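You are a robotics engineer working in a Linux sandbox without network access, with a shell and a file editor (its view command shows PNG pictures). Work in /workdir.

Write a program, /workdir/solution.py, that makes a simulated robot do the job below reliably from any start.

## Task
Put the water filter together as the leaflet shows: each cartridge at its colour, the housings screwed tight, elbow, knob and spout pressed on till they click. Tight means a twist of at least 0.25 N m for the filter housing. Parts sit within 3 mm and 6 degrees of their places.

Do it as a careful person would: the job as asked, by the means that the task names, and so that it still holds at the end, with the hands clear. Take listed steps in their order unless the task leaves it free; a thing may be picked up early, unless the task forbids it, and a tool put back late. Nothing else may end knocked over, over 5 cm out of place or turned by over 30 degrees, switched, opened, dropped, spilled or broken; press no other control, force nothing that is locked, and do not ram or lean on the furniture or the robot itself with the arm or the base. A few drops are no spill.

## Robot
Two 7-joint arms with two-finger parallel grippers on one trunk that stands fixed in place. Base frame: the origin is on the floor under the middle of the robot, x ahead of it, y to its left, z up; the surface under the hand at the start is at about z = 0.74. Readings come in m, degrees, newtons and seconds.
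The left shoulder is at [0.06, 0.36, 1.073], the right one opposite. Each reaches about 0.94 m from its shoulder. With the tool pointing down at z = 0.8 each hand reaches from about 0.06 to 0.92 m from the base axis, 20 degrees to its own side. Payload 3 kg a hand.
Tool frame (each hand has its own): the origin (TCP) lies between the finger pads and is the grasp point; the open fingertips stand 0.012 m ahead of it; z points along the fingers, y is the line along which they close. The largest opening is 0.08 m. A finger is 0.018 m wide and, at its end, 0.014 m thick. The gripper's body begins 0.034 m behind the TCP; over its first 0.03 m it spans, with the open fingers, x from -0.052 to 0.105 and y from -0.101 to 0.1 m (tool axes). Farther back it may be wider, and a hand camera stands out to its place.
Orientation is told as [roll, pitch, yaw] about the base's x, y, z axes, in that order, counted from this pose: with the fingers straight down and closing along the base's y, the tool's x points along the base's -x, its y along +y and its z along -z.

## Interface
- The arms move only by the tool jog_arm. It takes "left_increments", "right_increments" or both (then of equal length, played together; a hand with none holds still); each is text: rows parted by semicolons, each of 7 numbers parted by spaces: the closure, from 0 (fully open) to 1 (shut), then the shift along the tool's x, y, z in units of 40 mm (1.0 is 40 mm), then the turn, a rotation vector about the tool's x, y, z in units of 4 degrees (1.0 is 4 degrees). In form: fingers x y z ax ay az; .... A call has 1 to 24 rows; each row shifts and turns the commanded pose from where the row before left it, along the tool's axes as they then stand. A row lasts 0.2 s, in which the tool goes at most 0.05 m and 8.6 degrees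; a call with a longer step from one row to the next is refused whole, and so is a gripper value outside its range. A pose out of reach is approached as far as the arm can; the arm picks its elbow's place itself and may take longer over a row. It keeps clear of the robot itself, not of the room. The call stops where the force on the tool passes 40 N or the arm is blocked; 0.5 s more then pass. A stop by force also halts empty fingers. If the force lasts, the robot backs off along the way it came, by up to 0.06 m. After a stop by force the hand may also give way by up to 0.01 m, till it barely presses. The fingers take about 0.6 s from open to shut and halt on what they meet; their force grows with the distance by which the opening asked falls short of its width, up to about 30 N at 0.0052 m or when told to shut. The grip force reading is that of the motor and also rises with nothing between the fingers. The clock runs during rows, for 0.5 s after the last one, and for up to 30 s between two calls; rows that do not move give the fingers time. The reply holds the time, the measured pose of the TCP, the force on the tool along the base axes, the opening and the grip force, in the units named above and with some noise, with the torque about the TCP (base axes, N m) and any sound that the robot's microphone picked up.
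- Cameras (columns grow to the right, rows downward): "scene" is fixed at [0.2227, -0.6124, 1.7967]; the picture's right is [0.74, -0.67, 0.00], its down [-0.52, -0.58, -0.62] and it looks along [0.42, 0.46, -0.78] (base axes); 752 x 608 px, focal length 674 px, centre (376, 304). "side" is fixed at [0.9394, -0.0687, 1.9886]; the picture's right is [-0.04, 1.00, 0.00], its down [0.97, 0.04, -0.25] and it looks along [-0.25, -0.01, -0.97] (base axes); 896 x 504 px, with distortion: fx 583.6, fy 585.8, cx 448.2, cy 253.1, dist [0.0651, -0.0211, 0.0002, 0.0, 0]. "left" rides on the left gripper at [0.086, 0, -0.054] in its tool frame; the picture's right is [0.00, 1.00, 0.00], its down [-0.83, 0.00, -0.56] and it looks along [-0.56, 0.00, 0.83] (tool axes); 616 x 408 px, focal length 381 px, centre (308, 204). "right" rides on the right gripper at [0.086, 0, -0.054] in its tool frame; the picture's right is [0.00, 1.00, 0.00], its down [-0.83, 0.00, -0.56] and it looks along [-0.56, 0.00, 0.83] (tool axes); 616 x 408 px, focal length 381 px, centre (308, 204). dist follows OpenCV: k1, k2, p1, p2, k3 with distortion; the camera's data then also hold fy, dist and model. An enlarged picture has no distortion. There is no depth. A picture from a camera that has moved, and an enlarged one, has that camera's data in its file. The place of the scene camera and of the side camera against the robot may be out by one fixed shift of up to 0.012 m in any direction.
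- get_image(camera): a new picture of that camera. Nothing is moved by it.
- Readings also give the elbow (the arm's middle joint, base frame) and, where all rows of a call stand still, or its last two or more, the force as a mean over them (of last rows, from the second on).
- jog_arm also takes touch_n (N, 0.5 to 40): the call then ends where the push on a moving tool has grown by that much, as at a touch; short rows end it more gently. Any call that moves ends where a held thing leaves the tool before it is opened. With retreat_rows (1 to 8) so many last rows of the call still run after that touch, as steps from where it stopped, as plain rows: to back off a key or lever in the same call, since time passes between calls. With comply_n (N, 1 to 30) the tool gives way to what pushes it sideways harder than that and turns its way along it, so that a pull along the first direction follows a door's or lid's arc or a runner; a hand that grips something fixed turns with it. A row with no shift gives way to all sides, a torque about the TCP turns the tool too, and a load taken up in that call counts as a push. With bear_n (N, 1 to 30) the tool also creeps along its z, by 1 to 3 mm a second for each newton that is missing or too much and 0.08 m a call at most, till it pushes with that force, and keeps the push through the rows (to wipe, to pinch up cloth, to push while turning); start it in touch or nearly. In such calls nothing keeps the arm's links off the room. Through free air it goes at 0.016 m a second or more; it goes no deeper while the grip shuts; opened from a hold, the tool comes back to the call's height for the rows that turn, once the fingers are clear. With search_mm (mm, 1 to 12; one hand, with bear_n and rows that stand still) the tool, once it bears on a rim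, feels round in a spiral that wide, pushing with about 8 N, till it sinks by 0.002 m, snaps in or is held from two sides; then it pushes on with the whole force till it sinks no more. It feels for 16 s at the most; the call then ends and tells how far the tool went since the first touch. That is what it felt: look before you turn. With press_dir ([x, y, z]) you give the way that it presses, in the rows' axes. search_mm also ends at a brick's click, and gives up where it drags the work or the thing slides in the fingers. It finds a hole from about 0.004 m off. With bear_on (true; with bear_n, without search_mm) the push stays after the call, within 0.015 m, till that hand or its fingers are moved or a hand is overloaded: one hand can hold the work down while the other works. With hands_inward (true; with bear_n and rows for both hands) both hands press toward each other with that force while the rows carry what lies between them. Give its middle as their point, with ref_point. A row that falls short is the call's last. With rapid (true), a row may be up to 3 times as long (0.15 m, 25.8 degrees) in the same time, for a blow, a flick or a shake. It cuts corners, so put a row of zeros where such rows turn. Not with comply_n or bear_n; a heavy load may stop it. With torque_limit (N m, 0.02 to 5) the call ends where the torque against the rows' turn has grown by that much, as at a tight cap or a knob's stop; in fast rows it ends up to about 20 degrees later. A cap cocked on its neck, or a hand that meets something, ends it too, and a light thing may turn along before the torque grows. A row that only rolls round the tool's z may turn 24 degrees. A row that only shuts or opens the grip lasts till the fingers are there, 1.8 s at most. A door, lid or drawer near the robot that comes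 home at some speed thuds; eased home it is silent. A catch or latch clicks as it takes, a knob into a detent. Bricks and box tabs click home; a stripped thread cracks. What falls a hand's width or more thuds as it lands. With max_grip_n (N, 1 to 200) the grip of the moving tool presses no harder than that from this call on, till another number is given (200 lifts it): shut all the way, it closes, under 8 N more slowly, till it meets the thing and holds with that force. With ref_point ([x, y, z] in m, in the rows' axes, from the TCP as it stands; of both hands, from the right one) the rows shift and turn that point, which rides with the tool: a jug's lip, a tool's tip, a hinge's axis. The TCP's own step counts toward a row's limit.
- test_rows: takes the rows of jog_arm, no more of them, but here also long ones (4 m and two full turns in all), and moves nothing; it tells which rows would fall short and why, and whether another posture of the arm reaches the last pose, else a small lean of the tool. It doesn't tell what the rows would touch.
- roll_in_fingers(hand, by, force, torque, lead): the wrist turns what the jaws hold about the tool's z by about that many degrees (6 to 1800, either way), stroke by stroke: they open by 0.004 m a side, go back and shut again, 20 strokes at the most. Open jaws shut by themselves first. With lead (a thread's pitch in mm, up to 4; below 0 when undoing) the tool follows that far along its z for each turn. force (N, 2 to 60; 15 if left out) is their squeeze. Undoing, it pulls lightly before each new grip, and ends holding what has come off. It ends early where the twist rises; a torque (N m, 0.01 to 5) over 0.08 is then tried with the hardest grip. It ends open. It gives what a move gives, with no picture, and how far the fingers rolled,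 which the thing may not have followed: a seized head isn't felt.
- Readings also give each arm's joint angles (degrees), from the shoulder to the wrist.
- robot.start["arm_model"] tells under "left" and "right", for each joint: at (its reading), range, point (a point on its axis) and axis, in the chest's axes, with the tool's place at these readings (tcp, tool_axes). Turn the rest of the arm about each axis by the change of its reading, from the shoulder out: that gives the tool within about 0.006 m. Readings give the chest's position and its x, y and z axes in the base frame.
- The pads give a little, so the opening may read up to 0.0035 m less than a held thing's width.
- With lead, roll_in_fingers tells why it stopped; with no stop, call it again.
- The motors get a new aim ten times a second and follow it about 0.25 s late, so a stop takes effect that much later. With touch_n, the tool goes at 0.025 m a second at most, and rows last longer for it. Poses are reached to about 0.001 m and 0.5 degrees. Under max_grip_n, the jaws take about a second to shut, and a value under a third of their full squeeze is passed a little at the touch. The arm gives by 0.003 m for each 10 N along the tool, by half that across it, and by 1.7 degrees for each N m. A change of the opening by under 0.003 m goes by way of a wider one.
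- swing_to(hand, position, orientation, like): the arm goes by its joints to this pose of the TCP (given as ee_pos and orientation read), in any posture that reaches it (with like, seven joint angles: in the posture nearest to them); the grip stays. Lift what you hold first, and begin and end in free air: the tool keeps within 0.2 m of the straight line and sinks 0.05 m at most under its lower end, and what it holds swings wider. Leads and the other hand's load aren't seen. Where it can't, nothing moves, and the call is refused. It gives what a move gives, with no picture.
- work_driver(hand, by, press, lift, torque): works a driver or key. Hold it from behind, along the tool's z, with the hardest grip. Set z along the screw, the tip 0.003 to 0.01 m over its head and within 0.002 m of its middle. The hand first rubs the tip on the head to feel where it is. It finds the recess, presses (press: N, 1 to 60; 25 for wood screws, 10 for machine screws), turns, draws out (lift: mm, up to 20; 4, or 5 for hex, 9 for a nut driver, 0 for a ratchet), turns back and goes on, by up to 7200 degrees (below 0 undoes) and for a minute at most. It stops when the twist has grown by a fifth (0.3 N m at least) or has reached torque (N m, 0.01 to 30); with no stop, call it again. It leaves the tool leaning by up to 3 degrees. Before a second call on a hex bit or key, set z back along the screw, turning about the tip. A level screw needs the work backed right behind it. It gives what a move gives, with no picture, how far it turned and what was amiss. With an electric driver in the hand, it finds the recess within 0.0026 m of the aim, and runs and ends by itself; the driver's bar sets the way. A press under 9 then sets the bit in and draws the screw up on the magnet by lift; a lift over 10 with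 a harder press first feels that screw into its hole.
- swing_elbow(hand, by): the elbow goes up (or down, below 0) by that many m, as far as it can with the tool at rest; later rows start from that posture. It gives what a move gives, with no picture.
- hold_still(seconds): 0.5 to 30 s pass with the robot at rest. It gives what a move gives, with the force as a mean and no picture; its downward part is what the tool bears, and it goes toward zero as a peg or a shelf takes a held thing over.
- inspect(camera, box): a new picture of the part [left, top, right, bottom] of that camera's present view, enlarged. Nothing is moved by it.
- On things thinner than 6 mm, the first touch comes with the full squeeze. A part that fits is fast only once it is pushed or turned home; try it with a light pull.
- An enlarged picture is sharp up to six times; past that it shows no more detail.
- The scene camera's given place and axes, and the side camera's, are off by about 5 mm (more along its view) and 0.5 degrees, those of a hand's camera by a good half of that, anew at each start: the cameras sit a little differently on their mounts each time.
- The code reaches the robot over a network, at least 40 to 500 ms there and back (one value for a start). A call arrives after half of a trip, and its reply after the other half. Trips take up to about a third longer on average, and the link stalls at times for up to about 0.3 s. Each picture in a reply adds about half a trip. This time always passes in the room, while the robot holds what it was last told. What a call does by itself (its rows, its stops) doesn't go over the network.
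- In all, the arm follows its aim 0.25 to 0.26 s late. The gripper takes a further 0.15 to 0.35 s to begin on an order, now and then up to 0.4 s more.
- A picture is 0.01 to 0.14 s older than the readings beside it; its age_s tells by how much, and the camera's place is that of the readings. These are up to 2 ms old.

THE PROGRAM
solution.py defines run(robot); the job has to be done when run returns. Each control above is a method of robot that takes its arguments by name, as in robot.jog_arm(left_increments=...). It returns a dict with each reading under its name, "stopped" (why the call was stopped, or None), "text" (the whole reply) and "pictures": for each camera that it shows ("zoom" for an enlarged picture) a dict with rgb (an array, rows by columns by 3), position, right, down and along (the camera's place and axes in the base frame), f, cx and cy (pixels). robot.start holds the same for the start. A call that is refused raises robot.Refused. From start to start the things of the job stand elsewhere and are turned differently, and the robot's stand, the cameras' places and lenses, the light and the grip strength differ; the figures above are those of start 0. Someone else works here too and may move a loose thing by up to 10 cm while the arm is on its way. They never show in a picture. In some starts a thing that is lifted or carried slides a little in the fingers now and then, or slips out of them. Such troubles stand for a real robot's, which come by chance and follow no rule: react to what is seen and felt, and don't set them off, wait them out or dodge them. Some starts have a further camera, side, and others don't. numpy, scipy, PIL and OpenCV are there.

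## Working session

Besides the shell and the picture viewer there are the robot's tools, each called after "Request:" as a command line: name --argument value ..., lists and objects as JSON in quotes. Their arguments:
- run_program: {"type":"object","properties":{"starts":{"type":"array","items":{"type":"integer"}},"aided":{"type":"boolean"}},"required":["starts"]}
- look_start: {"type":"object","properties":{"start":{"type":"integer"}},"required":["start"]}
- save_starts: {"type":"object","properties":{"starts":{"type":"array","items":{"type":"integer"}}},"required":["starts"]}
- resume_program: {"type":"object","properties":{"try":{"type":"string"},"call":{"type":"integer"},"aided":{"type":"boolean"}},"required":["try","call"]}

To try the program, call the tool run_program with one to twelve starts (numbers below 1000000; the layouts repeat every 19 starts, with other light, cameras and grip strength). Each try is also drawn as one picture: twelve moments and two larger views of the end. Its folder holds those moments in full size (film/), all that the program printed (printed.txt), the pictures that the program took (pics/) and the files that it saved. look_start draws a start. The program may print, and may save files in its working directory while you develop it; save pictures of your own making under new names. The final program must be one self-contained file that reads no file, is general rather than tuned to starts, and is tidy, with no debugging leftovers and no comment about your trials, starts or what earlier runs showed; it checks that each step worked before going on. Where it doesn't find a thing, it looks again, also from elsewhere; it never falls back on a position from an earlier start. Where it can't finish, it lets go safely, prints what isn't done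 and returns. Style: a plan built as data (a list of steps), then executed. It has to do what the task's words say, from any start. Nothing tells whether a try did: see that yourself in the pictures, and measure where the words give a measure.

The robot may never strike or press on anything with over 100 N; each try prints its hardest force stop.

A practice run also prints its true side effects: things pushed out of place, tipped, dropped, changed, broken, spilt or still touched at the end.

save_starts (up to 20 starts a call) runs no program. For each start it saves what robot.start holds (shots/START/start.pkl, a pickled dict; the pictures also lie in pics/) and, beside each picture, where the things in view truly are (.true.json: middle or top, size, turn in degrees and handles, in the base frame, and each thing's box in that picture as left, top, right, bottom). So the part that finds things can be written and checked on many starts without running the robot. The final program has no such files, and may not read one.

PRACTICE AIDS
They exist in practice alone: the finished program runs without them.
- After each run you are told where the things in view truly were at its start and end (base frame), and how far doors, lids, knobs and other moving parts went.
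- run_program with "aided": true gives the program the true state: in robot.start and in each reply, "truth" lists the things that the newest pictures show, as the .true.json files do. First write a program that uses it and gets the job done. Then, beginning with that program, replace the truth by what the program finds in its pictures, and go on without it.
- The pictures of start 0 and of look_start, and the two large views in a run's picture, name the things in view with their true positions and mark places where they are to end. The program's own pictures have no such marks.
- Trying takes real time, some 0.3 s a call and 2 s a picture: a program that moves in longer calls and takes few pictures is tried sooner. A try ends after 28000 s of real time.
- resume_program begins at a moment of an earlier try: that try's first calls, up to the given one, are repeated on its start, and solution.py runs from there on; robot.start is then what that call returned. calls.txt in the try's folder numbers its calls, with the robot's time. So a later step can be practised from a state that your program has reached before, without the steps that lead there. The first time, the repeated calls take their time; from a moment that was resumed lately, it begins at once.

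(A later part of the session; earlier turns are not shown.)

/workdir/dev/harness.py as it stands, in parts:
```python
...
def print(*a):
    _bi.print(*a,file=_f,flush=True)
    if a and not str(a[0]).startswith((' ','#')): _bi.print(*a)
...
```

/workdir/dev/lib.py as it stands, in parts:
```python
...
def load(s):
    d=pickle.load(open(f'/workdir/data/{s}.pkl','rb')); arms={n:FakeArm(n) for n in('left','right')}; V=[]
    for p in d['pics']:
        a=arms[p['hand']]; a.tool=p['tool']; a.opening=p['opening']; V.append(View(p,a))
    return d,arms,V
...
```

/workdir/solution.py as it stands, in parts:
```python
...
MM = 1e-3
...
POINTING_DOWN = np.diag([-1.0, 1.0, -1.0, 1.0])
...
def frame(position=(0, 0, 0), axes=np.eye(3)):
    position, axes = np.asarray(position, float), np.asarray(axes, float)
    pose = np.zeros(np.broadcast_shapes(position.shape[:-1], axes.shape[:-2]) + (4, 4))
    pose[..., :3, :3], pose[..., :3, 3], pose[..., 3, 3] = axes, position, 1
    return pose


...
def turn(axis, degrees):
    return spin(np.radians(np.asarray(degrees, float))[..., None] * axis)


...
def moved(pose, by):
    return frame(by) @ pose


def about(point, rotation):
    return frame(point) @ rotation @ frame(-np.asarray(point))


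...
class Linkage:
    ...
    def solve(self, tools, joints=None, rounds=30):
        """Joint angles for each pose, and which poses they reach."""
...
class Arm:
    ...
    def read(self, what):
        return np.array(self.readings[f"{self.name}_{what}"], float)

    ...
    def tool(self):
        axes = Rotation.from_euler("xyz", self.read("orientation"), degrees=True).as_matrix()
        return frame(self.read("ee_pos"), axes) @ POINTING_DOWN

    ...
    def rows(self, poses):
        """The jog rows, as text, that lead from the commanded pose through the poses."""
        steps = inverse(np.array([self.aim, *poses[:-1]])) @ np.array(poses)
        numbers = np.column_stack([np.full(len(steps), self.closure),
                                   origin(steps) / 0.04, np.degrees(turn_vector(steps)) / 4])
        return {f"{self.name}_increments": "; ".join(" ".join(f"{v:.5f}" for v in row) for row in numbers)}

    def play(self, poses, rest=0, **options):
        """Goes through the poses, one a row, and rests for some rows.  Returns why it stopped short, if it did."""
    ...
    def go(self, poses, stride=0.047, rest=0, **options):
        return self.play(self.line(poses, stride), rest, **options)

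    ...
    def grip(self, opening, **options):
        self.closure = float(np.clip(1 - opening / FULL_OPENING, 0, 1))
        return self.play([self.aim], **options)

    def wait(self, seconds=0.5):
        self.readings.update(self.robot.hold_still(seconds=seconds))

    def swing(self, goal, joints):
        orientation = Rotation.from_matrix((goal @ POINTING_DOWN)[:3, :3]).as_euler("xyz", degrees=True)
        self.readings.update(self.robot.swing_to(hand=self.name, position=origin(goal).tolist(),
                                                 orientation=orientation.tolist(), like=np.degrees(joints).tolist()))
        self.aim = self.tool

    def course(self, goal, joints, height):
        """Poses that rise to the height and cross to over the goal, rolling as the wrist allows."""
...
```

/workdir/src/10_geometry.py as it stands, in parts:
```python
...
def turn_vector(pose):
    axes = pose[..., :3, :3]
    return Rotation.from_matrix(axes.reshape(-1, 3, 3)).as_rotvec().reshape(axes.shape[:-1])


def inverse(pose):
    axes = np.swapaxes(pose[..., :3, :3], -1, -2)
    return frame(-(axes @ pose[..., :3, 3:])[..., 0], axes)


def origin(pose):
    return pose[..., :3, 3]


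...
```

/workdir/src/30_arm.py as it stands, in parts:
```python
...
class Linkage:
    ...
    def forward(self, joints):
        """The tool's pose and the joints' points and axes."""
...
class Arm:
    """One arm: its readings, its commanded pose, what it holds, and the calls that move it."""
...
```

View /workdir/view/m.png

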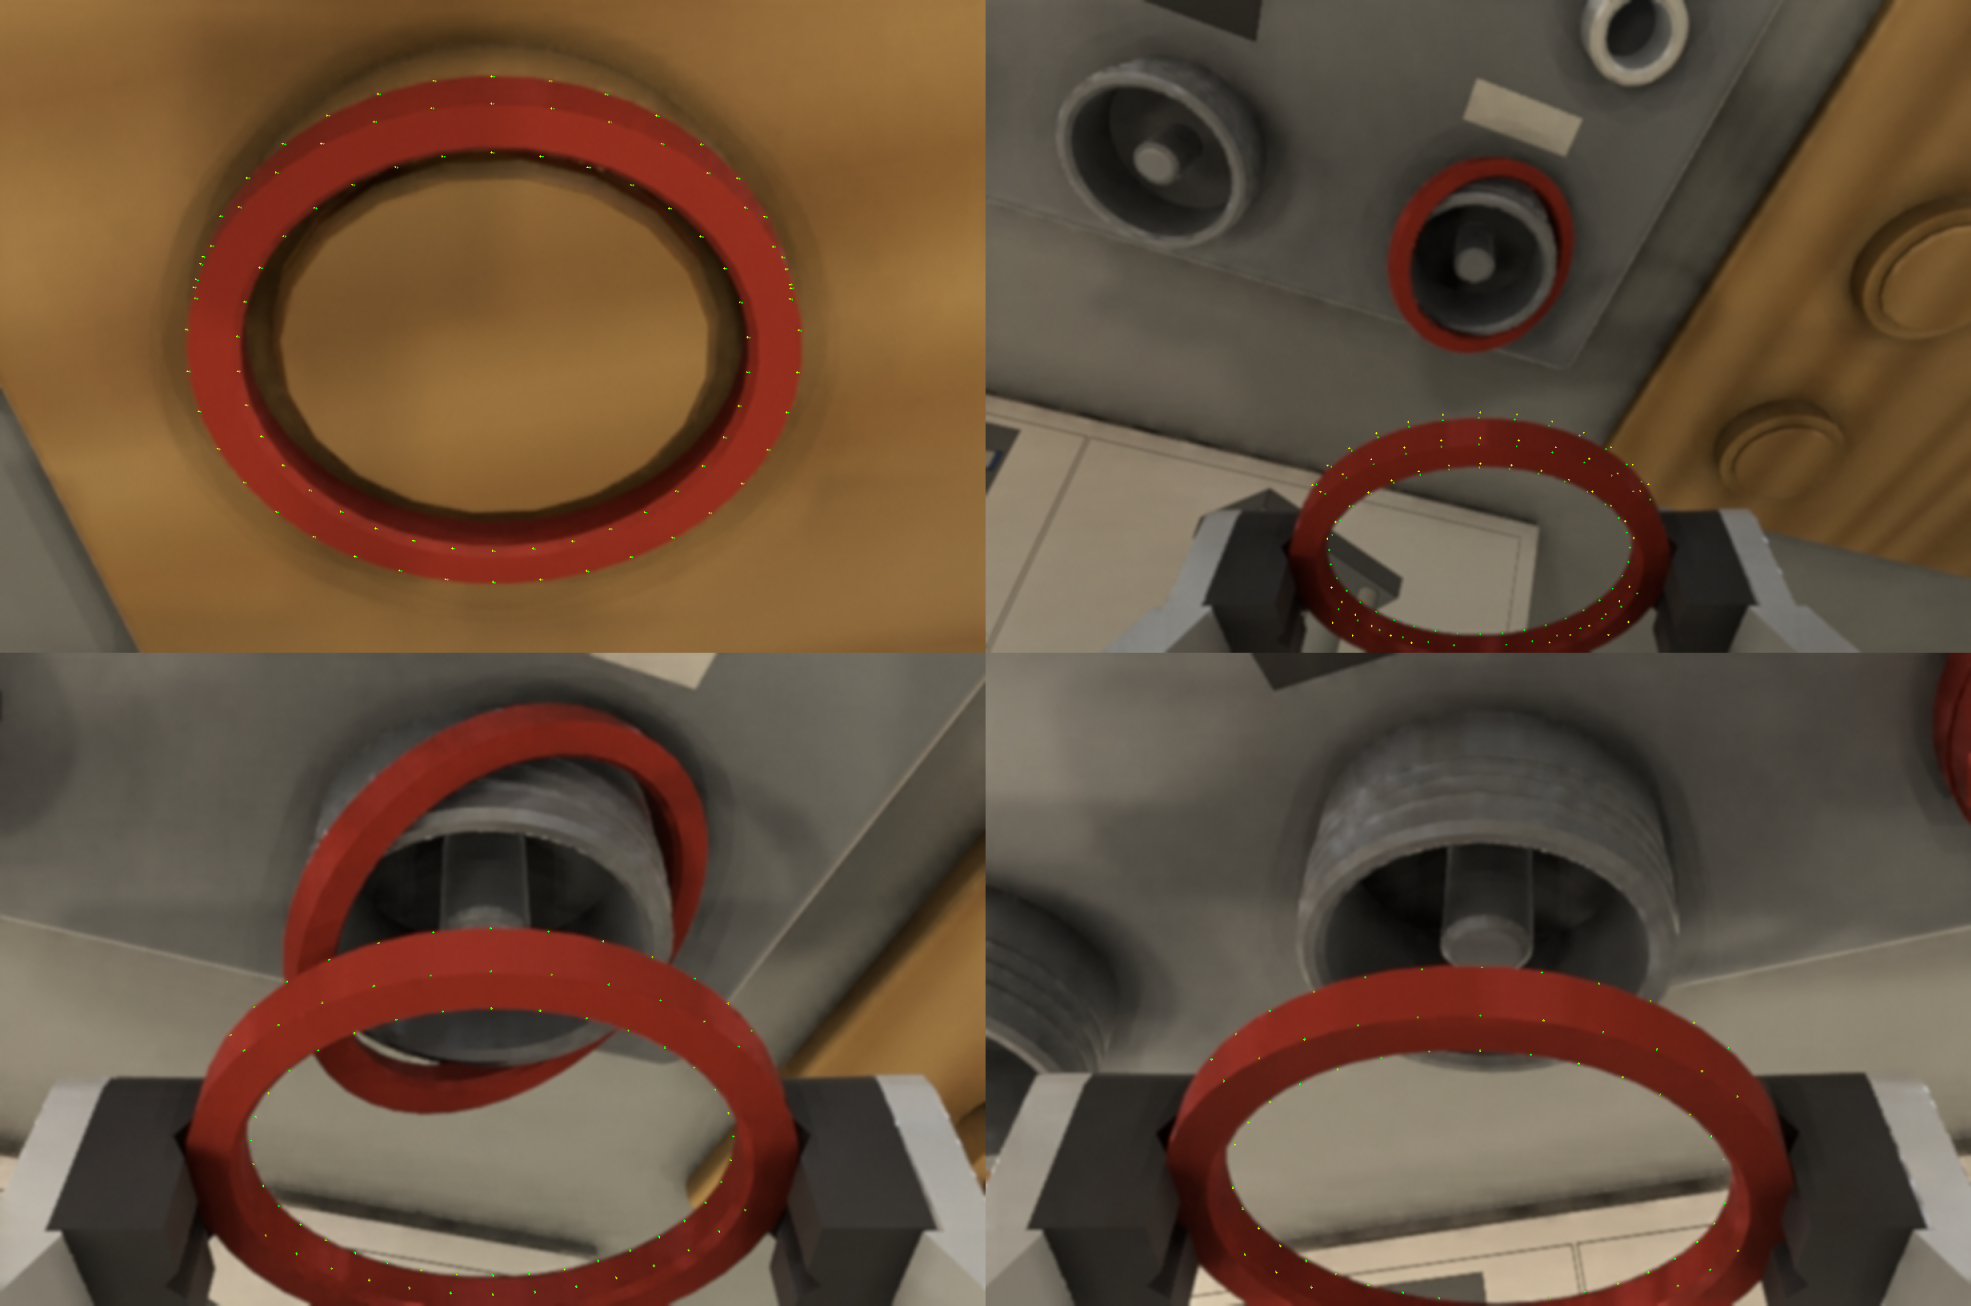

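```bash
cd /workdir/dev; cat > t2.py <<'E'
from lib import *
start,tape=pickle.load(open('/workdir/runs/012_start2/tape.pkl','rb'))
rob=types.SimpleNamespace(start=start); rd=dict(start); a=Arm(rob,'left',rd)
print(start['arm_model']['left'].keys())
for i,(name,k,r) in enumerate(tape[:112],1):
    if 'left_increments' not in k: continue
    q0=a.joints; rd.update(r); F=a.linkage.forward(a.joints)[0]
    if i>46 and (i<79 or i>100): print(i,'FK-reading',(origin(F)-origin(a.tool))*1e3,np.degrees(turn_vector(F@inverse(a.tool))),'dq',np.degrees(a.joints-q0).round(1))
print(tape[51][2]['text'])
E
python t2.py
```

```text
dict_keys(['at', 'range', 'point', 'axis', 'slides', 'tcp', 'tool_axes'])
47 FK-reading [ 0.29 -0.08  0.67] [-0.04 -0.06 -0.  ] dq [  9.6  80.8  13.  -49.8 -25.6 -21.2  14.8]
49 FK-reading [ 0.08 -0.58  0.11] [ 0.02 -0.03 -0.05] dq [ 2.3  7.5 -3.1  0.4 -3.3 -7.7  2.4]
51 FK-reading [ 0.2  -0.5   0.38] [-0.03  0.01 -0.1 ] dq [ 0.   0.6 -0.1 -0.2  0.1  0.  -0.2]
52 FK-reading [ 0.17 -0.25  0.51] [ 0.   -0.01 -0.08] dq [ 1.   3.6 -1.7  0.5 -1.6 -4.1  1.2]
53 FK-reading [-0.01  0.19  0.27] [-0.   -0.01  0.05] dq [ 0.1 -0.2 -0.2  0.4 -0.2 -0.6  0.3]
54 FK-reading [0.34 0.26 0.55] [-0.01 -0.11  0.09] dq [-0.6 -3.9  1.4 -1.1  2.2  4.7 -1.6]
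55 FK-reading [-0.25  0.01  0.65] [-0.05 -0.07 -0.01] dq [-3.3 -8.1  4.2  0.4  3.   7.9 -2.2]
56 FK-reading [-0.23 -0.55  0.19] [ 0.04  0.02 -0.07] dq [ -2.7  -6.1   5.   14.  -28.8 -14.6 -64.1]
58 FK-reading [ 0.32 -0.23  0.2 ] [ 0.03  0.01 -0.07] dq [  3.   10.1  -4.5  -2.3 -10.1  -4.7   8.6]
60 FK-reading [ 0.04  0.8  -0.16] [ 0.05  0.03 -0.03] dq [ 0.1  0.5 -0.4 -0.2 -0.4 -0.3  0.2]
61 FK-reading [0.33 0.54 0.59] [ 0.05 -0.07 -0.02] dq [ 1.4  5.2 -3.1 -3.  -3.5 -2.3  2. ]
62 FK-reading [0.33 0.54 0.49] [ 0.05 -0.07 -0.02] dq [0. 0. 0. 0. 0. 0. 0.]
63 FK-reading [-0.37 -0.7  -0.02] [ 0.04  0.09 -0.09] dq [-1.3 -3.9  1.9  1.8  3.2  1.6 -2.8]
64 FK-reading [-0.24 -0.24 -0.17] [-0.07  0.03  0.01] dq [ -5.6 -11.3   7.4   3.   10.2   6.   -8.9]
65 FK-reading [-0.2   0.42 -0.31] [ 0.01  0.07 -0.01] dq [ 22.   18.8  -6.3 -36.2  33.   34.5  84.7]
67 FK-reading [ 0.11 -0.1  -0.27] [-0.02 -0.05 -0.05] dq [ 0.1 -0.3 -0.1  0.5 -0.2 -0.7  0.2]
68 FK-reading [0.04 0.71 0.26] [ 0.04 -0.02  0.08] dq [ 1.3  6.1 -2.  -0.3 -1.4 -5.8  0.4]
70 FK-reading [-0.4   0.07  0.12] [-0.02  0.01 -0.06] dq [ 0.5  2.1 -0.6 -0.4 -0.4 -1.7  0. ]
71 FK-reading [-0.12 -0.64 -0.1 ] [-0.05 -0.01 -0.13] dq [-0.1 -0.3  0.1  0.4  0.  -0.1  0. ]
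72 FK-reading [ 0.15 -0.63  0.53] [-0.04  0.01 -0.06] dq [ 0.  -0.3  0.   0.3  0.1 -0.1  0.1]
73 FK-reading [-0.12 -0.75  0.29] [-0.08  0.02 -0.08] dq [ 0.   0.2  0.  -0.3  0.   0.2 -0.1]
74 FK-reading [-0.52 -0.53 -0.01] [-0.07  0.02 -0.05] dq [ 0.1  0.1  0.  -0.1  0.   0.   0.1]
75 FK-reading [-0.13 -0.47  0.04] [-0.04 -0.01  0.03] dq [ 0.4  1.6 -0.6 -0.6 -0.2 -1.1  0. ]
76 FK-reading [-0.01 -0.31  0.84] [ 0.01 -0.04  0.05] dq [-0.3 -0.3  0.2  0.5  0.1 -0.5 -0.2]
77 FK-reading [ 0.08 -0.28  0.6 ] [ 0.   -0.06 -0.05] dq [ 0.7 -1.2  0.3 -4.8  1.1  5.7 -0.9]
78 FK-reading [ 0.08 -0.38  0.5 ] [-0.09 -0.04 -0.02] dq [0. 0. 0. 0. 0. 0. 0.]
101 FK-reading [0.28 0.19 0.28] [-0.02  0.01 -0.04] dq [-0.2  0.1  0.   0.2  0.1 -0.6 -0.1]
102 FK-reading [ 0.45 -0.45  0.9 ] [-0.1  -0.03 -0.01] dq [ 2.4  7.  -3.5 -1.5 -5.  -4.8  2.3]
104 FK-reading [ 0.01 -0.73  0.71] [-0.03 -0.01 -0.09] dq [ 1.2  2.1 -1.4 -0.9 -1.1 -1.3  0.5]
105 FK-reading [-0.67 -0.55 -0.51] [ 0.01  0.06 -0.03] dq [-0.1  0.2 -0.1  0.   0.  -0.1 -0.1]
106 FK-reading [ 0.07  0.4  -0.21] [ 0.01  0.08 -0.01] dq [ 0.3  0.  -0.2 -0.4  0.   0.6  0. ]
107 FK-reading [-0.01  0.79 -0.21] [0.03 0.09 0.07] dq [-0.4  0.3  0.3  0.   0.4 -0.2 -0.4]
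108 FK-reading [-0.21 -0.47 -0.07] [ 0.02  0.08 -0.01] dq [ 0.5 -0.2 -0.3 -0.2 -0.4  0.3  0.4]
109 FK-reading [-0.    0.1   0.33] [ 0.   -0.03  0.01] dq [ 1.   1.7 -1.3 -0.8 -0.7 -1.1  0.3]
110 FK-reading [0.57 0.67 0.59] [-0.   -0.02  0.01] dq [-0.2  0.   0.   0.   0.  -0.1 -0.2]
111 FK-reading [-0.45 -0.24  0.15] [-0.07  0.11  0.03] dq [-1.8 -4.7  2.6  1.8  2.8  3.  -1.1]
112 FK-reading [0.26 0.36 0.72] [-0.04  0.01  0.03] dq [ 0.  -0.1  0.   0.   0.   0.   0. ]
time: 104.0
left_ee_pos: [0.6675, 0.3745, 0.7666]
left_orientation: [0.0, 10.2, -19.8]
left_wrist_force: [0.2, 0.1, 0.0]
left_moment: [0.02, -0.03, 0.02]
left_grip_width: 0.0679
left_grip_force: 0.0
left_joint angles: [-18.5, 43.5, 19.0, 103.5, -23.6, 46.8, -5.2]
left_elbow: [0.3298, 0.4168, 1.2489]
right_ee_pos: [0.3514, -0.4036, 1.1224]
right_orientation: [0.0, 0.0, -0.2]
right_wrist_force: [0.2, 1.1, -0.1]
right_moment: [0.02, 0.0, -0.01]
right_grip_width: 0.08
right_grip_force: 0.1
right_joint angles: [1.7, -49.8, -8.1, 153.1, -6.3, 76.5, -1.8]
right_elbow: [-0.1287, -0.3775, 1.3389]
left joints allow a turn about the tool's z of: [220.0, -170.0]
chest position: [0.0, 0.0, 1.0732]
chest axes: [[1.0, 0.0, 0.0], [0.0, 1.0, 0.0], [0.0, 0.0, 1.0]]
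```

```bash
cd /workdir; cat src/10*.py src/20*.py src/30*.py > solution.py; cat >> solution.py <<'E'
def run(robot):
    rd=dict(robot.start);a=Arm(robot,'left',rd); out=open('log.txt','w'); np.set_printoptions(precision=1,suppress=True,linewidth=200)
    g=frame([.745,.06,.98])@turn(Z,-20)@turn(Y,10)@POINTING_DOWN
    q,ok=a.linkage.solve(g[None]); a.go(a.course(g,q[0],1.0)); a.go(g,rest=3); a.aim=g=a.tool
    def rep(tag): print(tag,'cmd',(origin(a.aim)-origin(g))*1e3,'got',(origin(a.tool)-origin(g))*1e3,'err',(origin(a.tool)-origin(a.aim))*1e3,np.degrees(turn_vector(a.tool@inverse(a.aim)))*10,a.read('joint angles'),file=out,flush=True)
    for i in range(3): a.play([a.aim]); rep('zero')
    for ax,n in((Y,'y'),(X,'x')):
        for d in [.5]*8+[-.5]*8: a.play([moved(a.aim,d*MM*ax)]); rep(n)
    a.wait(3); rep('wait')
    for d in [-5]*10+[5]*3: a.play([moved(a.aim,d*MM*Z)]); rep('z')
    for d in [-30,30,-30,30]:
        a.play([moved(a.aim,d*MM*Z)]); rep('Z'); a.wait(.5); rep('  w'); a.wait(1); rep('  w')
    for d in [-30,30]:
        a.go(moved(a.aim,d*MM*Z),touch_n=10); rep('T'); a.wait(.5); rep('  w')
    for i in range(6): a.play([about(origin(a.aim),turn(Y,.15))@a.aim]); rep('ry')
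    for w in .06,.04,.08: a.grip(w); rep('grip')
    g2=moved(g,[-.1,.2,.05]); q,ok=a.linkage.solve(g2[None]); t=rd['time']; a.swing(g2,q[0]); print('swing',rd['time']-t,(origin(a.tool)-origin(g2))*1e3,np.degrees(q[0]),a.read('joint angles'),file=out)
    g2=moved(g,[0,0,.05])@turn(Z,120); q,ok=a.linkage.solve(g2[None]); t=rd['time']; a.swing(g2,q[0]); print('swing',rd['time']-t,(origin(a.tool)-origin(g2))*1e3,np.degrees(q[0]),a.read('joint angles'),file=out)
    print(robot.test_rows(**a.rows([moved(a.aim,.02*Z)]))['text'],file=out)
E
```

```text
(no output)
```

Request:
run_program --starts '[6]' --aided true

```text
start 6: the program ran to its end; ended at 78 s after 79 calls; force stops 0; side effects: none; picture: runs/013_start6/film.png
truly, at the start (base frame, m): sealing ring middle [0.616, 0.22, 0.76], turned 92.0 degrees; sediment cartridge middle [0.807, 0.386, 0.795], turned 85.0 degrees; sealing ring middle [0.711, 0.223, 0.76], turned 92.0 degrees; carbon cartridge middle [0.579, 0.376, 0.795], turned -91.0 degrees; sealing ring middle [0.806, 0.226, 0.76], turned 92.0 degrees; mineral cartridge middle [0.68, 0.366, 0.795], turned 167.0 degrees; thimble strainer middle [0.601, -0.46, 0.762], turned 24.0 degrees; filter housing middle [0.647, -0.372, 0.802], turned -99.0 degrees; filter housing middle [0.738, -0.535, 0.767], turned -168.0 degrees; filter housing middle [0.831, -0.428, 0.802], turned -166.0 degrees; inlet elbow middle [0.656, -0.256, 0.77], turned -158.0 degrees; tap knob middle [0.71, -0.237, 0.76], turned -79.0 degrees; swivel spout middle [0.854, -0.275, 0.758], turned -8.0 degrees; cartridge board middle [0.709, 0.278, 0.75], turned -88.0 degrees; water filter base middle [0.717, -0.022, 0.768], turned -90.0 degrees;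 housing board middle [0.711, -0.327, 0.754], turned -82.0 degrees
truly, at the end (base frame, m): sealing ring middle [0.616, 0.22, 0.76], turned 92.0 degrees; sediment cartridge middle [0.807, 0.386, 0.795], turned 85.0 degrees; sealing ring middle [0.711, 0.223, 0.76], turned 92.0 degrees; carbon cartridge middle [0.579, 0.376, 0.795], turned -91.0 degrees; sealing ring middle [0.806, 0.226, 0.76], turned 92.0 degrees; mineral cartridge middle [0.68, 0.366, 0.795], turned 167.0 degrees; thimble strainer middle [0.601, -0.46, 0.762], turned 24.0 degrees; filter housing middle [0.647, -0.372, 0.802], turned -99.0 degrees; filter housing middle [0.738, -0.535, 0.767], turned -168.0 degrees; filter housing middle [0.831, -0.428, 0.802], turned -166.0 degrees; inlet elbow middle [0.656, -0.256, 0.77], turned -158.0 degrees; tap knob middle [0.71, -0.237, 0.76], turned -79.0 degrees; swivel spout middle [0.854, -0.275, 0.758], turned -8.0 degrees; water filter base middle [0.717, -0.022, 0.768], turned -90.0 degrees; leaflet middle [0.994, -0.057, 0.873], turned -90.0 degrees; cartridge board middle [0.709, 0.278, 0.75], turned -88.0 degrees
```

```bash
cd /workdir; cat runs/013*/log.txt
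```

```text
zero cmd [0. 0. 0.] got [0.1 0.  0.1] err [0.1 0.  0.1] [0. 0. 0.] [20.  54.4  7.3 46.6 -5.  89.1  5.1]
zero cmd [0. 0. 0.] got [0.1 0.  0. ] err [0.1 0.  0. ] [0. 0. 0.] [20.  54.5  7.3 46.6 -5.  89.1  5.1]
zero cmd [0. 0. 0.] got [0.1 0.  0. ] err [0.1 0.  0. ] [0. 0. 0.] [20.  54.5  7.3 46.6 -5.  89.1  5.1]
y cmd [0.  0.5 0. ] got [0.1 0.  0. ] err [ 0.1 -0.5  0. ] [0. 0. 0.] [20.  54.5  7.3 46.6 -5.  89.1  5.1]
y cmd [0. 1. 0.] got [-1.   0.3  0.2] err [-1.  -0.7  0.2] [-0.3 -0.9 -0. ] [19.9 53.9  7.3 47.5 -4.9 88.7  5.1]
y cmd [0.  1.5 0. ] got [-1.1  0.3  0.1] err [-1.1 -1.2  0.1] [0. 0. 0.] [19.9 53.9  7.3 47.5 -4.9 88.7  5.1]
y cmd [0. 2. 0.] got [-1.   1.6  0.3] err [-1.  -0.4  0.3] [-0.3 -0.9 -0. ] [19.8 53.6  7.3 48.2 -4.9 88.4  5. ]
y cmd [0.  2.5 0. ] got [-0.8  2.   0.7] err [-0.8 -0.5  0.7] [0. 0. 0.] [19.8 53.7  7.3 47.9 -4.9 88.6  5. ]
y cmd [0. 3. 0.] got [-0.9  3.   1.1] err [-0.9  0.   1.1] [-0.3 -0.9 -0. ] [19.7 53.4  7.3 48.3 -4.9 88.5  4.9]
y cmd [0.  3.5 0. ] got [-0.9  3.1  1. ] err [-0.9 -0.4  1. ] [0. 0. 0.] [19.7 53.5  7.3 48.3 -4.9 88.5  4.9]
y cmd [0. 4. 0.] got [-0.4  3.8  1.1] err [-0.4 -0.2  1.1] [0. 0. 0.] [19.6 53.5  7.2 48.1 -4.9 88.5  4.8]
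y cmd [0.  3.5 0. ] got [-0.4  3.7  1.1] err [-0.4  0.2  1.1] [0. 0. 0.] [19.6 53.5  7.2 48.1 -4.9 88.5  4.8]
y cmd [0. 3. 0.] got [-0.9  2.9  0.1] err [-0.9 -0.1  0.1] [-0.3 -0.9 -0. ] [19.7 53.5  7.3 48.4 -4.9 88.3  4.9]
y cmd [0.  2.5 0. ] got [-0.8  1.9  0. ] err [-0.8 -0.6  0. ] [0. 0. 0.] [19.8 53.8  7.3 47.8 -4.9 88.6  5. ]
y cmd [0. 2. 0.] got [-0.5  2.5  0.4] err [-0.5  0.5  0.4] [0. 0. 0.] [19.7 53.7  7.3 47.9 -4.9 88.6  4.9]
y cmd [0.  1.5 0. ] got [-1.2  1.6 -0.8] err [-1.2  0.1 -0.8] [0. 0. 0.] [19.8 53.6  7.3 48.2 -4.9 88.4  5. ]
y cmd [0. 1. 0.] got [-1.1  1.7 -0.6] err [-1.1  0.7 -0.6] [0. 0. 0.] [19.8 53.6  7.3 48.2 -4.9 88.4  5. ]
y cmd [0.  0.5 0. ] got [-1.1  0.4  0.4] err [-1.1 -0.1  0.4] [ 0.9 -0.3 -0.2] [19.9 53.9  7.3 47.6 -4.9 88.7  5.1]
y cmd [ 0. -0.  0.] got [-0.3 -0.2 -0.6] err [-0.3 -0.2 -0.6] [0. 0. 0.] [20.  54.3  7.3 46.9 -5.  88.9  5.1]
x cmd [ 0.5 -0.   0. ] got [-0.2 -0.1 -0.5] err [-0.7 -0.1 -0.5] [0. 0. 0.] [20.  54.3  7.3 46.9 -5.  88.9  5.1]
x cmd [ 1. -0.  0.] got [ 0.6 -0.8  0.5] err [-0.4 -0.8  0.5] [-0.3 -0.9 -0. ] [20.1 54.8  7.2 45.9 -5.  89.5  5.1]
x cmd [ 1.5 -0.   0. ] got [ 0.6 -0.6  0.4] err [-0.9 -0.6  0.4] [0. 0. 0.] [20.1 54.9  7.2 45.9 -5.  89.5  5.1]
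x cmd [ 2. -0.  0.] got [ 1.3 -1.1  0.3] err [-0.7 -1.1  0.3] [0. 0. 0.] [20.1 55.4  7.2 44.9 -5.  89.9  5. ]
x cmd [ 2.5 -0.   0. ] got [ 1.4 -1.1  0.5] err [-1.1 -1.1  0.5] [-0.3 -0.9 -0. ] [20.1 55.4  7.2 44.9 -5.  89.9  5. ]
x cmd [ 3. -0.  0.] got [ 2.7 -0.7  0.2] err [-0.3 -0.7  0.2] [0. 0. 0.] [20.2 56.1  7.2 43.7 -5.  90.4  4.9]
x cmd [ 3.5 -0.   0. ] got [ 2.8 -0.8  0.3] err [-0.7 -0.8  0.3] [0. 0. 0.] [20.2 56.   7.2 43.7 -5.  90.4  4.9]
x cmd [ 4. -0.  0.] got [ 2.8 -0.8  0.3] err [-1.2 -0.8  0.3] [0. 0. 0.] [20.2 56.   7.2 43.7 -5.  90.4  4.9]
x cmd [ 3.5 -0.   0. ] got [ 2.8 -0.8  0.3] err [-0.7 -0.8  0.3] [0. 0. 0.] [20.2 56.   7.2 43.7 -5.  90.4  4.9]
x cmd [ 3. -0.  0.] got [ 2.8 -0.8  0.3] err [-0.2 -0.8  0.3] [0. 0. 0.] [20.2 56.   7.2 43.7 -5.  90.4  4.9]
x cmd [ 2.5 -0.   0. ] got [ 1.9 -0.2  0.8] err [-0.6 -0.2  0.8] [-0.3 -0.9 -0. ] [20.1 55.4  7.2 44.8 -5.  89.9  5. ]
x cmd [ 2. -0.  0.] got [ 1.9 -0.2  0.6] err [-0.1 -0.2  0.6] [0. 0. 0.] [20.1 55.5  7.2 44.8 -5.  89.9  5. ]
x cmd [ 1.5 -0.   0. ] got [ 1.2 -0.4  0.2] err [-0.3 -0.4  0.2] [0. 0. 0.] [20.1 55.1  7.2 45.5 -5.  89.6  5. ]
x cmd [ 1. -0.  0.] got [ 1.  -0.5  0.3] err [ 0.  -0.5  0.3] [-0.3 -0.9 -0. ] [20.1 55.   7.2 45.6 -5.  89.6  5. ]
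x cmd [ 0.5 -0.   0. ] got [-0.5 -0.9  0. ] err [-1.  -0.9  0. ] [ 0.9 -0.3 -0.2] [20.  54.5  7.2 46.6 -4.9 89.1  5.1]
x cmd [ 0. -0.  0.] got [-1.  -0.4  0.1] err [-1.  -0.4  0.1] [-0.3 -0.9 -0. ] [20.  53.9  7.3 47.6 -4.9 88.7  5.1]
wait cmd [ 0. -0.  0.] got [-1.2 -0.4  0. ] err [-1.2 -0.4  0. ] [0. 0. 0.] [20.  53.9  7.3 47.6 -4.9 88.7  5.1]
z cmd [ 0. -0. -5.] got [-1.  -0.9 -5.4] err [-1.  -0.9 -0.4] [ 0.9 -0.3 -0.2] [20.  54.2  7.2 47.8 -4.9 88.1  5.1]
z cmd [  0.  -0. -10.] got [ -0.9  -0.6 -10.5] err [-0.9 -0.6 -0.5] [ 0.9 -0.3 -0.2] [19.9 54.3  7.2 48.5 -5.  87.5  5.2]
z cmd [  0.  -0. -15.] got [ -0.8  -0.5 -14.8] err [-0.8 -0.5  0.2] [ 0.6 -1.3 -0.2] [19.9 54.3  7.2 49.2 -5.  86.8  5.2]
z cmd [  0.  -0. -20.] got [ -0.7  -0.5 -20. ] err [-0.7 -0.5  0. ] [ 0.9 -0.3 -0.2] [19.9 54.4  7.2 49.7 -5.  86.1  5.2]
z cmd [  0.  -0. -25.] got [ -1.5   0.1 -24.2] err [-1.5  0.1  0.8] [0. 0. 0.] [19.8 54.   7.2 51.  -5.  85.2  5.2]
z cmd [  0.  -0. -30.] got [ -0.8  -0.5 -29.2] err [-0.8 -0.5  0.8] [ 0.6 -1.3 -0.2] [19.8 54.4  7.2 51.  -5.  84.8  5.2]
z cmd [  0.  -0. -35.] got [ -0.9  -0.3 -34.8] err [-0.9 -0.3  0.2] [ 0.9 -0.3 -0.2] [19.8 54.6  7.2 51.5 -5.  84.2  5.2]
z cmd [  0.  -0. -40.] got [ -1.1  -0.4 -39.3] err [-1.1 -0.4  0.7] [ 0.9 -0.3 -0.2] [19.7 54.7  7.2 51.9 -5.  83.6  5.2]
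z cmd [  0.  -0. -45.] got [ -0.6  -0.4 -44.8] err [-0.6 -0.4  0.2] [-0.3 -0.9 -0. ] [19.7 54.9  7.2 52.4 -5.  82.9  5.2]
z cmd [  0.  -0. -50.] got [ -0.8  -0.7 -49.1] err [-0.8 -0.7  0.9] [-0.3 -0.9 -0. ] [19.7 55.1  7.1 52.7 -5.  82.4  5.2]
z cmd [  0.  -0. -45.] got [ -0.1  -0.8 -45.1] err [-0.1 -0.8 -0.1] [0. 0. 0.] [19.8 55.3  7.1 51.8 -5.  83.2  5.2]
z cmd [  0.  -0. -40.] got [ -0.3  -0.8 -39.7] err [-0.3 -0.8  0.3] [-0.3 -0.9 -0. ] [19.8 55.   7.1 51.5 -5.  83.7  5.2]
z cmd [  0.  -0. -35.] got [ -0.1  -0.9 -34.7] err [-0.1 -0.9  0.3] [-0.3 -0.9 -0. ] [19.8 54.8  7.2 51.  -5.  84.3  5.2]
Z cmd [  0.  -0. -65.] got [ -1.9  -0.8 -64.6] err [-1.9 -0.8  0.4] [ 0.9 -0.3 -0.2] [19.7 55.4  7.1 54.4 -5.  80.4  5.3]
  w cmd [  0.  -0. -65.] got [ -2.   -0.8 -64.5] err [-2.  -0.8  0.5] [0. 0. 0.] [19.7 55.4  7.1 54.4 -5.  80.4  5.3]
  w cmd [  0.  -0. -65.] got [ -2.   -0.8 -64.6] err [-2.  -0.8  0.4] [0. 0. 0.] [19.7 55.4  7.1 54.4 -5.  80.4  5.3]
Z cmd [  0.  -0. -35.] got [ -2.9  -1.8 -35.6] err [-2.9 -1.8 -0.6] [0. 0. 0.] [19.9 54.   7.2 52.6 -4.9 83.6  5.4]
  w cmd [  0.  -0. -35.] got [ -2.7  -1.7 -35.3] err [-2.7 -1.7 -0.3] [0. 0. 0.] [19.9 54.1  7.2 52.5 -4.9 83.6  5.4]
  w cmd [  0.  -0. -35.] got [ -2.7  -1.7 -35.3] err [-2.7 -1.7 -0.3] [0. 0. 0.] [19.9 54.1  7.2 52.5 -4.9 83.6  5.4]
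Z cmd [  0.  -0. -65.] got [ -1.5  -1.8 -65.7] err [-1.5 -1.8 -0.7] [ 0.6 -1.3 -0.2] [19.8 55.8  7.  54.  -5.  80.5  5.4]
  w cmd [  0.  -0. -65.] got [ -1.7  -1.9 -66.4] err [-1.7 -1.9 -1.4] [0. 0. 0.] [19.8 55.7  7.  54.1 -5.  80.4  5.4]
  w cmd [  0.  -0. -65.] got [ -1.7  -1.9 -66.5] err [-1.7 -1.9 -1.5] [0. 0. 0.] [19.8 55.7  7.  54.1 -5.  80.4  5.4]
Z cmd [  0.  -0. -35.] got [ -1.8  -2.  -35.8] err [-1.8 -2.  -0.8] [-0.3 -0.9 -0. ] [19.9 54.4  7.1 51.9 -4.9 83.8  5.3]
  w cmd [  0.  -0. -35.] got [ -1.7  -1.7 -36.4] err [-1.7 -1.7 -1.4] [0. 0. 0.] [19.9 54.5  7.1 51.8 -4.9 83.8  5.3]
  w cmd [  0.  -0. -35.] got [ -1.7  -1.7 -36.4] err [-1.7 -1.7 -1.4] [0. 0. 0.] [19.9 54.5  7.1 51.8 -4.9 83.8  5.3]
T cmd [  0.  -0. -65.] got [ -0.4  -1.7 -66.1] err [-0.4 -1.7 -1.1] [ 0.9 -0.3 -0.2] [19.9 56.2  6.9 53.2 -5.  80.8  5.3]
  w cmd [  0.  -0. -65.] got [ -0.4  -1.8 -65.9] err [-0.4 -1.8 -0.9] [0. 0. 0.] [19.9 56.2  6.9 53.2 -5.  80.8  5.3]
T cmd [  0.  -0. -35.] got [ -1.7  -1.9 -36.5] err [-1.7 -1.9 -1.5] [0. 0. 0.] [19.9 54.6  7.  51.7 -4.8 83.9  5.3]
  w cmd [  0.  -0. -35.] got [ -1.5  -1.7 -36.1] err [-1.5 -1.7 -1.1] [0. 0. 0.] [19.9 54.6  7.  51.7 -4.8 83.9  5.3]
ry cmd [  0.  -0. -35.] got [ -1.5  -1.7 -36.1] err [-1.5 -1.7 -1.1] [-0.  -1.5 -0. ] [19.9 54.6  7.  51.7 -4.8 83.9  5.3]
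ry cmd [  0.  -0. -35.] got [ -0.8  -0.7 -34.9] err [-0.8 -0.7  0.1] [-0.3 -3.9  0. ] [19.9 54.6  7.  51.5 -4.8 84.1  5.2]
ry cmd [  0.  -0. -35.] got [ -0.3  -1.4 -35.8] err [-0.3 -1.4 -0.8] [ 3.6 -0.5 -0.4] [20.1 55.8  6.9 49.3 -4.9 85.6  5.2]
ry cmd [  0.  -0. -35.] got [ -0.7  -1.6 -34.9] err [-0.7 -1.6  0.1] [ 2.3 -2.6 -0.2] [20.1 55.7  6.9 49.6 -4.9 85.5  5.2]
ry cmd [  0.  -0. -35.] got [ -0.7  -1.6 -34.9] err [-0.7 -1.6  0.1] [ 2.3 -4.1 -0.2] [20.1 55.7  6.9 49.6 -4.9 85.5  5.2]
ry cmd [  0.  -0. -35.] got [ -0.6  -1.6 -34.4] err [-0.6 -1.6  0.6] [ 0.7  1.4 -0.5] [20.  56.7  7.1 47.6 -4.6 86.9  5. ]
grip cmd [  0.  -0. -35.] got [ -0.5  -1.6 -34.9] err [-0.5 -1.6  0.1] [ 0.7  1.4 -0.5] [20.  56.7  7.1 47.5 -4.6 86.9  5. ]
grip cmd [  0.  -0. -35.] got [ -0.5  -1.6 -34.8] err [-0.5 -1.6  0.2] [ 0.7  1.4 -0.5] [20.  56.7  7.1 47.5 -4.6 86.9  5. ]
grip cmd [  0.  -0. -35.] got [ -0.5  -1.6 -34.8] err [-0.5 -1.6  0.2] [ 0.7  1.4 -0.5] [20.  56.7  7.1 47.5 -4.6 86.9  5. ]
swing 2.3999999999999915 [0.2 0.2 0. ] [ 10.1  15.7  -0.1 102.1  -1.6  72.   -9.5] [  9.   15.8   1.3 101.9  -2.3  72.3  -9.1]
swing 3.299999999999997 [-0.2 -0.1  0.1] [  23.2   53.4    0.4   44.     0.5   95.1 -116.7] [  21.3   59.6    6.6   29.8   -4.7  100.6 -115.4]
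left hand would fall short: row 1 (row 1: the arm is stretched; short by 0.011 m and 0.0 degrees; no clear posture reaches the last pose from here; it does with the tool turned by [-1.0, -15.0, -1.0] degrees about the base axes)
```

```bash
cd /workdir; awk '/STEP 3/,/STEP 6/' runs/012_start2/log.txt | cut -c1-200 | grep  "^#\|touch\|bear\|grip_n\|^[a-z]" | head -130
```

```text
# STEP 3 white cartridge at its colour at call 136 real 235s cpu 39s
# LEG white cartridge [687.  541.1 795.9] tilt 0 -> home left p0 a0 t0 r100/-100 c0.0
# watch white cartridge [687.6 540.7 748.6] err [-0.4 -0.2  1.1] tilt 0.0/0 hd -0/106.0
   144 t236 jog_a l (2, '0.41') {'touch_n': 8} [688.5 542.6 827.4] [0.2, 0.1, 100.0] F [-0.1, 0.2, -0.3] M [0.05, -0.02, -0.02] w 0.0459 
   145 t238 jog_a l (1, '1.00') {'max_grip_n': 200} [688.5 542.6 827.5] [0.3, 0.1, 100.0] F [0.1, 0.05, -0.17] M [0.03, -0.03, 0.03] w 0.0346 
# load white cartridge dtool [ 0.1  0.7 -0.1] [-0.1 -0.1  0. ] sup 0.58 err [-0.2 -0.4 -0. ] tilt 0.3/0 hd 160/-94.0
# base True [ 0.2 -0.5  0. ] 0.33 sup 0.71 err [ 0.1  1.9 17.3] tilt 0.2/0 hd 0/-90.0
# load white cartridge dtool [-0.   0.1 -0.1] [ 0.  -0.3  0. ] sup 0.57 err [0.3 0.2 0.2] tilt 0.6/0 hd 160/-94.0
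# base True [-0.2  0.3 -0. ] 0.18 sup 0.75 err [-0.1  2.2 17.3] tilt 0.2/0 hd 0/-90.0
   157 t257 jog_a l (1, '1.00') {'touch_n': 5} [694.  212.1 853.2] [0.1, 0.6, -99.6] F [0.5, 0.7, 1.9] M [-0.06, 0.03, 0.0] w 0.0346 
# watch white cartridge [695.  215.9 773.7] err [-0.1  0.9  0.2] tilt 1.2/0 hd 160/-94.0
# carried white cartridge [ 2.4  1.3 33.3] True
# STEP 4 black cartridge at its colour at call 161 real 290s cpu 40s
# LEG black cartridge [468.  393.4 787.9] tilt 0 -> home left p0 a-10 t10 r0/-20 c0.0
# watch black cartridge [468.3 393.6 740.6] err [0.3 0.7 1.1] tilt 0.1/0 hd 0/-70.0
   168 t274 jog_a l (2, '0.41') {'touch_n': 8} [467.3 394.7 819.8] [-0.1, 10.3, 0.2] F [0.2, 0.1, 0.6] M [0.0, 0.0, 0.0] w 0.046 
   169 t275 jog_a l (1, '1.00') {'max_grip_n': 200} [467.4 394.7 819.9] [-0.1, 10.2, 0.2] F [-0.13, -0.13, 0.12] M [0.02, -0.01, -0.02] w 0.0346 
# load black cartridge dtool [-4.1  3.  19. ] [-1.4 -0.4 -0.9] sup 0.65 err [-0.1 -0.1 -0.5] tilt 1.4/2 hd -19/-95.0
# base True [-0.1  0.3  0. ] 0.19 sup 0.78 err [-0.2  2.4 17.3] tilt 0.2/0 hd 0/-90.0
# load black cartridge dtool [0.3 0.1 0.2] [-0.1  0.2 -0.1] sup 0.70 err [ 0.   0.9 -0.1] tilt 0.4/1 hd -19/-95.0
# base True [ 0.2  0.1 -0.1] 0.09 sup 0.84 err [-0.1  2.6 17.3] tilt 0.2/0 hd 0/-90.0
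   182 t292 jog_a l (1, '1.00') {'touch_n': 5} [693.5 127.8 873.2] [-1.6, 10.7, -19.7] F [0.8, 0.3, 1.1] M [0.04, -0.1, 0.01] w 0.034 
# watch black cartridge [691.3 129.1 772.6] err [-0.9  0.8 -0.9] tilt 2.2/0 hd -19/-95.0
# carried black cartridge [ 3.9  2.1 32.2] False
# LEG black cartridge [693.1 128.8 820.1] tilt 2 -> home left p0 a0 t2 r-59/-110 c0.0
# watch black cartridge [694.1 128.5 773.1] err [ 0.2  0.5 -0.4] tilt 0.1/0 hd -19/-95.0
   192 t305 jog_a l (2, '0.41') {'touch_n': 8} [695.5 129.7 849.8] [-0.2, 0.1, -58.5] F [0.6, 0.2, -0.1] M [0.0, 0.0, 0.0] w 0.0462 
   193 t306 jog_a l (1, '1.00') {'max_grip_n': 200} [695.5 129.7 849.9] [-0.2, 0.1, -58.5] F [-0.13, -0.32, 0.14] M [-0.02, 0.0, 0.0] w 0.0353 
# load black cartridge dtool [-0.7  0.1 -0.5] [ 0.3 -0.3  0. ] sup 0.69 err [-0.2 -1.6  0. ] tilt 0.8/1 hd -70/-147.0
# base True [-0.5 -0.3  0. ] 0.05 sup 0.75 err [-0.6  2.2 17.3] tilt 0.2/0 hd 0/-90.0
# load black cartridge dtool [ 0.1 -0.  -0.1] [ 0.1 -0.3  0. ] sup 0.67 err [ 0.3  0.1 -0.8] tilt 0.6/0 hd -70/-147.0
# base True [ 0.4 -0.1 -0. ] 0.22 sup 0.78 err [-0.2  2.1 17.2] tilt 0.2/0 hd 0/-90.0
   207 t324 jog_a l (1, '1.00') {'touch_n': 5} [694.9 129.7 850.3] [0.4, 0.3, -109.8] F [-0.3, 0.4, -0.2] M [-0.03, -0.06, 0.0] w 0.0353 
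# watch black cartridge [695.5 130.6 773.4] err [ 0.3  0.6 -0.1] tilt 1.3/0 hd -70/-147.0
# carried black cartridge [ 2.2  1.3 33. ] True
# STEP 5 blue cartridge at its colour at call 211 real 388s cpu 43s
# LEG blue cartridge [636.1 437.  795.9] tilt 0 -> home left p0 a0 t0 r90/-110 c0.0
# watch blue cartridge [636.  436.7 748.5] err [0.  0.7 1. ] tilt 0.0/0 hd -0/-173.0
   219 t344 jog_a l (2, '0.41') {'touch_n': 8} [638.4 439.2 827.3] [0.0, 0.1, 90.4] F [-0.4, -0.1, 0.0] M [0.01, 0.01, -0.02] w 0.046 
blue cartridge at its colour: reaching for the blue cartridge: None
# LEG blue cartridge [636.  436.7 796. ] tilt 0 -> home left p0 a0 t0 r70/-110 c0.0
# watch blue cartridge [636.  436.5 748.5] err [-0.   0.6  1. ] tilt 0.0/0 hd -0/-173.0
   228 t356 jog_a l (2, '0.41') {'touch_n': 8} [636.8 437.5 824.2] [0.1, 0.0, 70.2] F [-0.4, 0.2, -0.3] M [-0.01, 0.02, 0.03] w 0.0458 
blue cartridge at its colour: reaching for the blue cartridge: None
# LEG blue cartridge [636.  436.6 796. ] tilt 0 -> home left p0 a0 t0 r50/-110 c0.0
# watch blue cartridge [636.  436.4 748.5] err [0.  0.4 1. ] tilt 0.0/0 hd -0/-173.0
   237 t368 jog_a l (2, '0.41') {'touch_n': 8} [635.6 436.5 826. ] [0.1, 0.0, 50.1] F [-0.1, 0.2, -0.2] M [-0.02, -0.01, 0.0] w 0.0462 
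   238 t370 jog_a l (1, '1.00') {'max_grip_n': 200} [635.4 436.7 826.1] [0.2, 0.0, 50.1] F [0.08, 0.01, 0.29] M [0.07, 0.01, -0.01] w 0.0346 
# load blue cartridge dtool [-0.3 -0.2  0.1] [ 0.5 -0.2  0. ] sup 0.68 err [ 0.1 -0.6  0.1] tilt 1.0/1 hd -160/27.0
# base True [-0.5 -0.2 -0. ] 0.13 sup 0.78 err [-0.7  1.9 17.2] tilt 0.2/0 hd 0/-90.0
# load blue cartridge dtool [ 0.1 -0.   0.2] [ 0.1 -0.1  0. ] sup 0.71 err [ 0.4 -0.7 -0.4] tilt 0.6/1 hd -160/27.0
# base True [0.2 0.4 0. ] 0.20 sup 0.75 err [-0.5  2.3 17.3] tilt 0.2/0 hd 0/-90.0
   251 t390 jog_a l (1, '1.00') {'touch_n': 5} [695.   44.3 851.8] [0.7, 0.2, -109.8] F [0.1, 0.8, 0.4] M [0.0, -0.01, 0.0] w 0.0346 
# watch blue cartridge [695.7  45.2 773.1] err [ 0.5  0.3 -0.4] tilt 1.1/0 hd -160/26.0
# carried blue cartridge [ 1.8  1.2 32.6] True
# STEP 6 housing screwed tight over the white cartridge at call 255 real 476s cpu 46s
```

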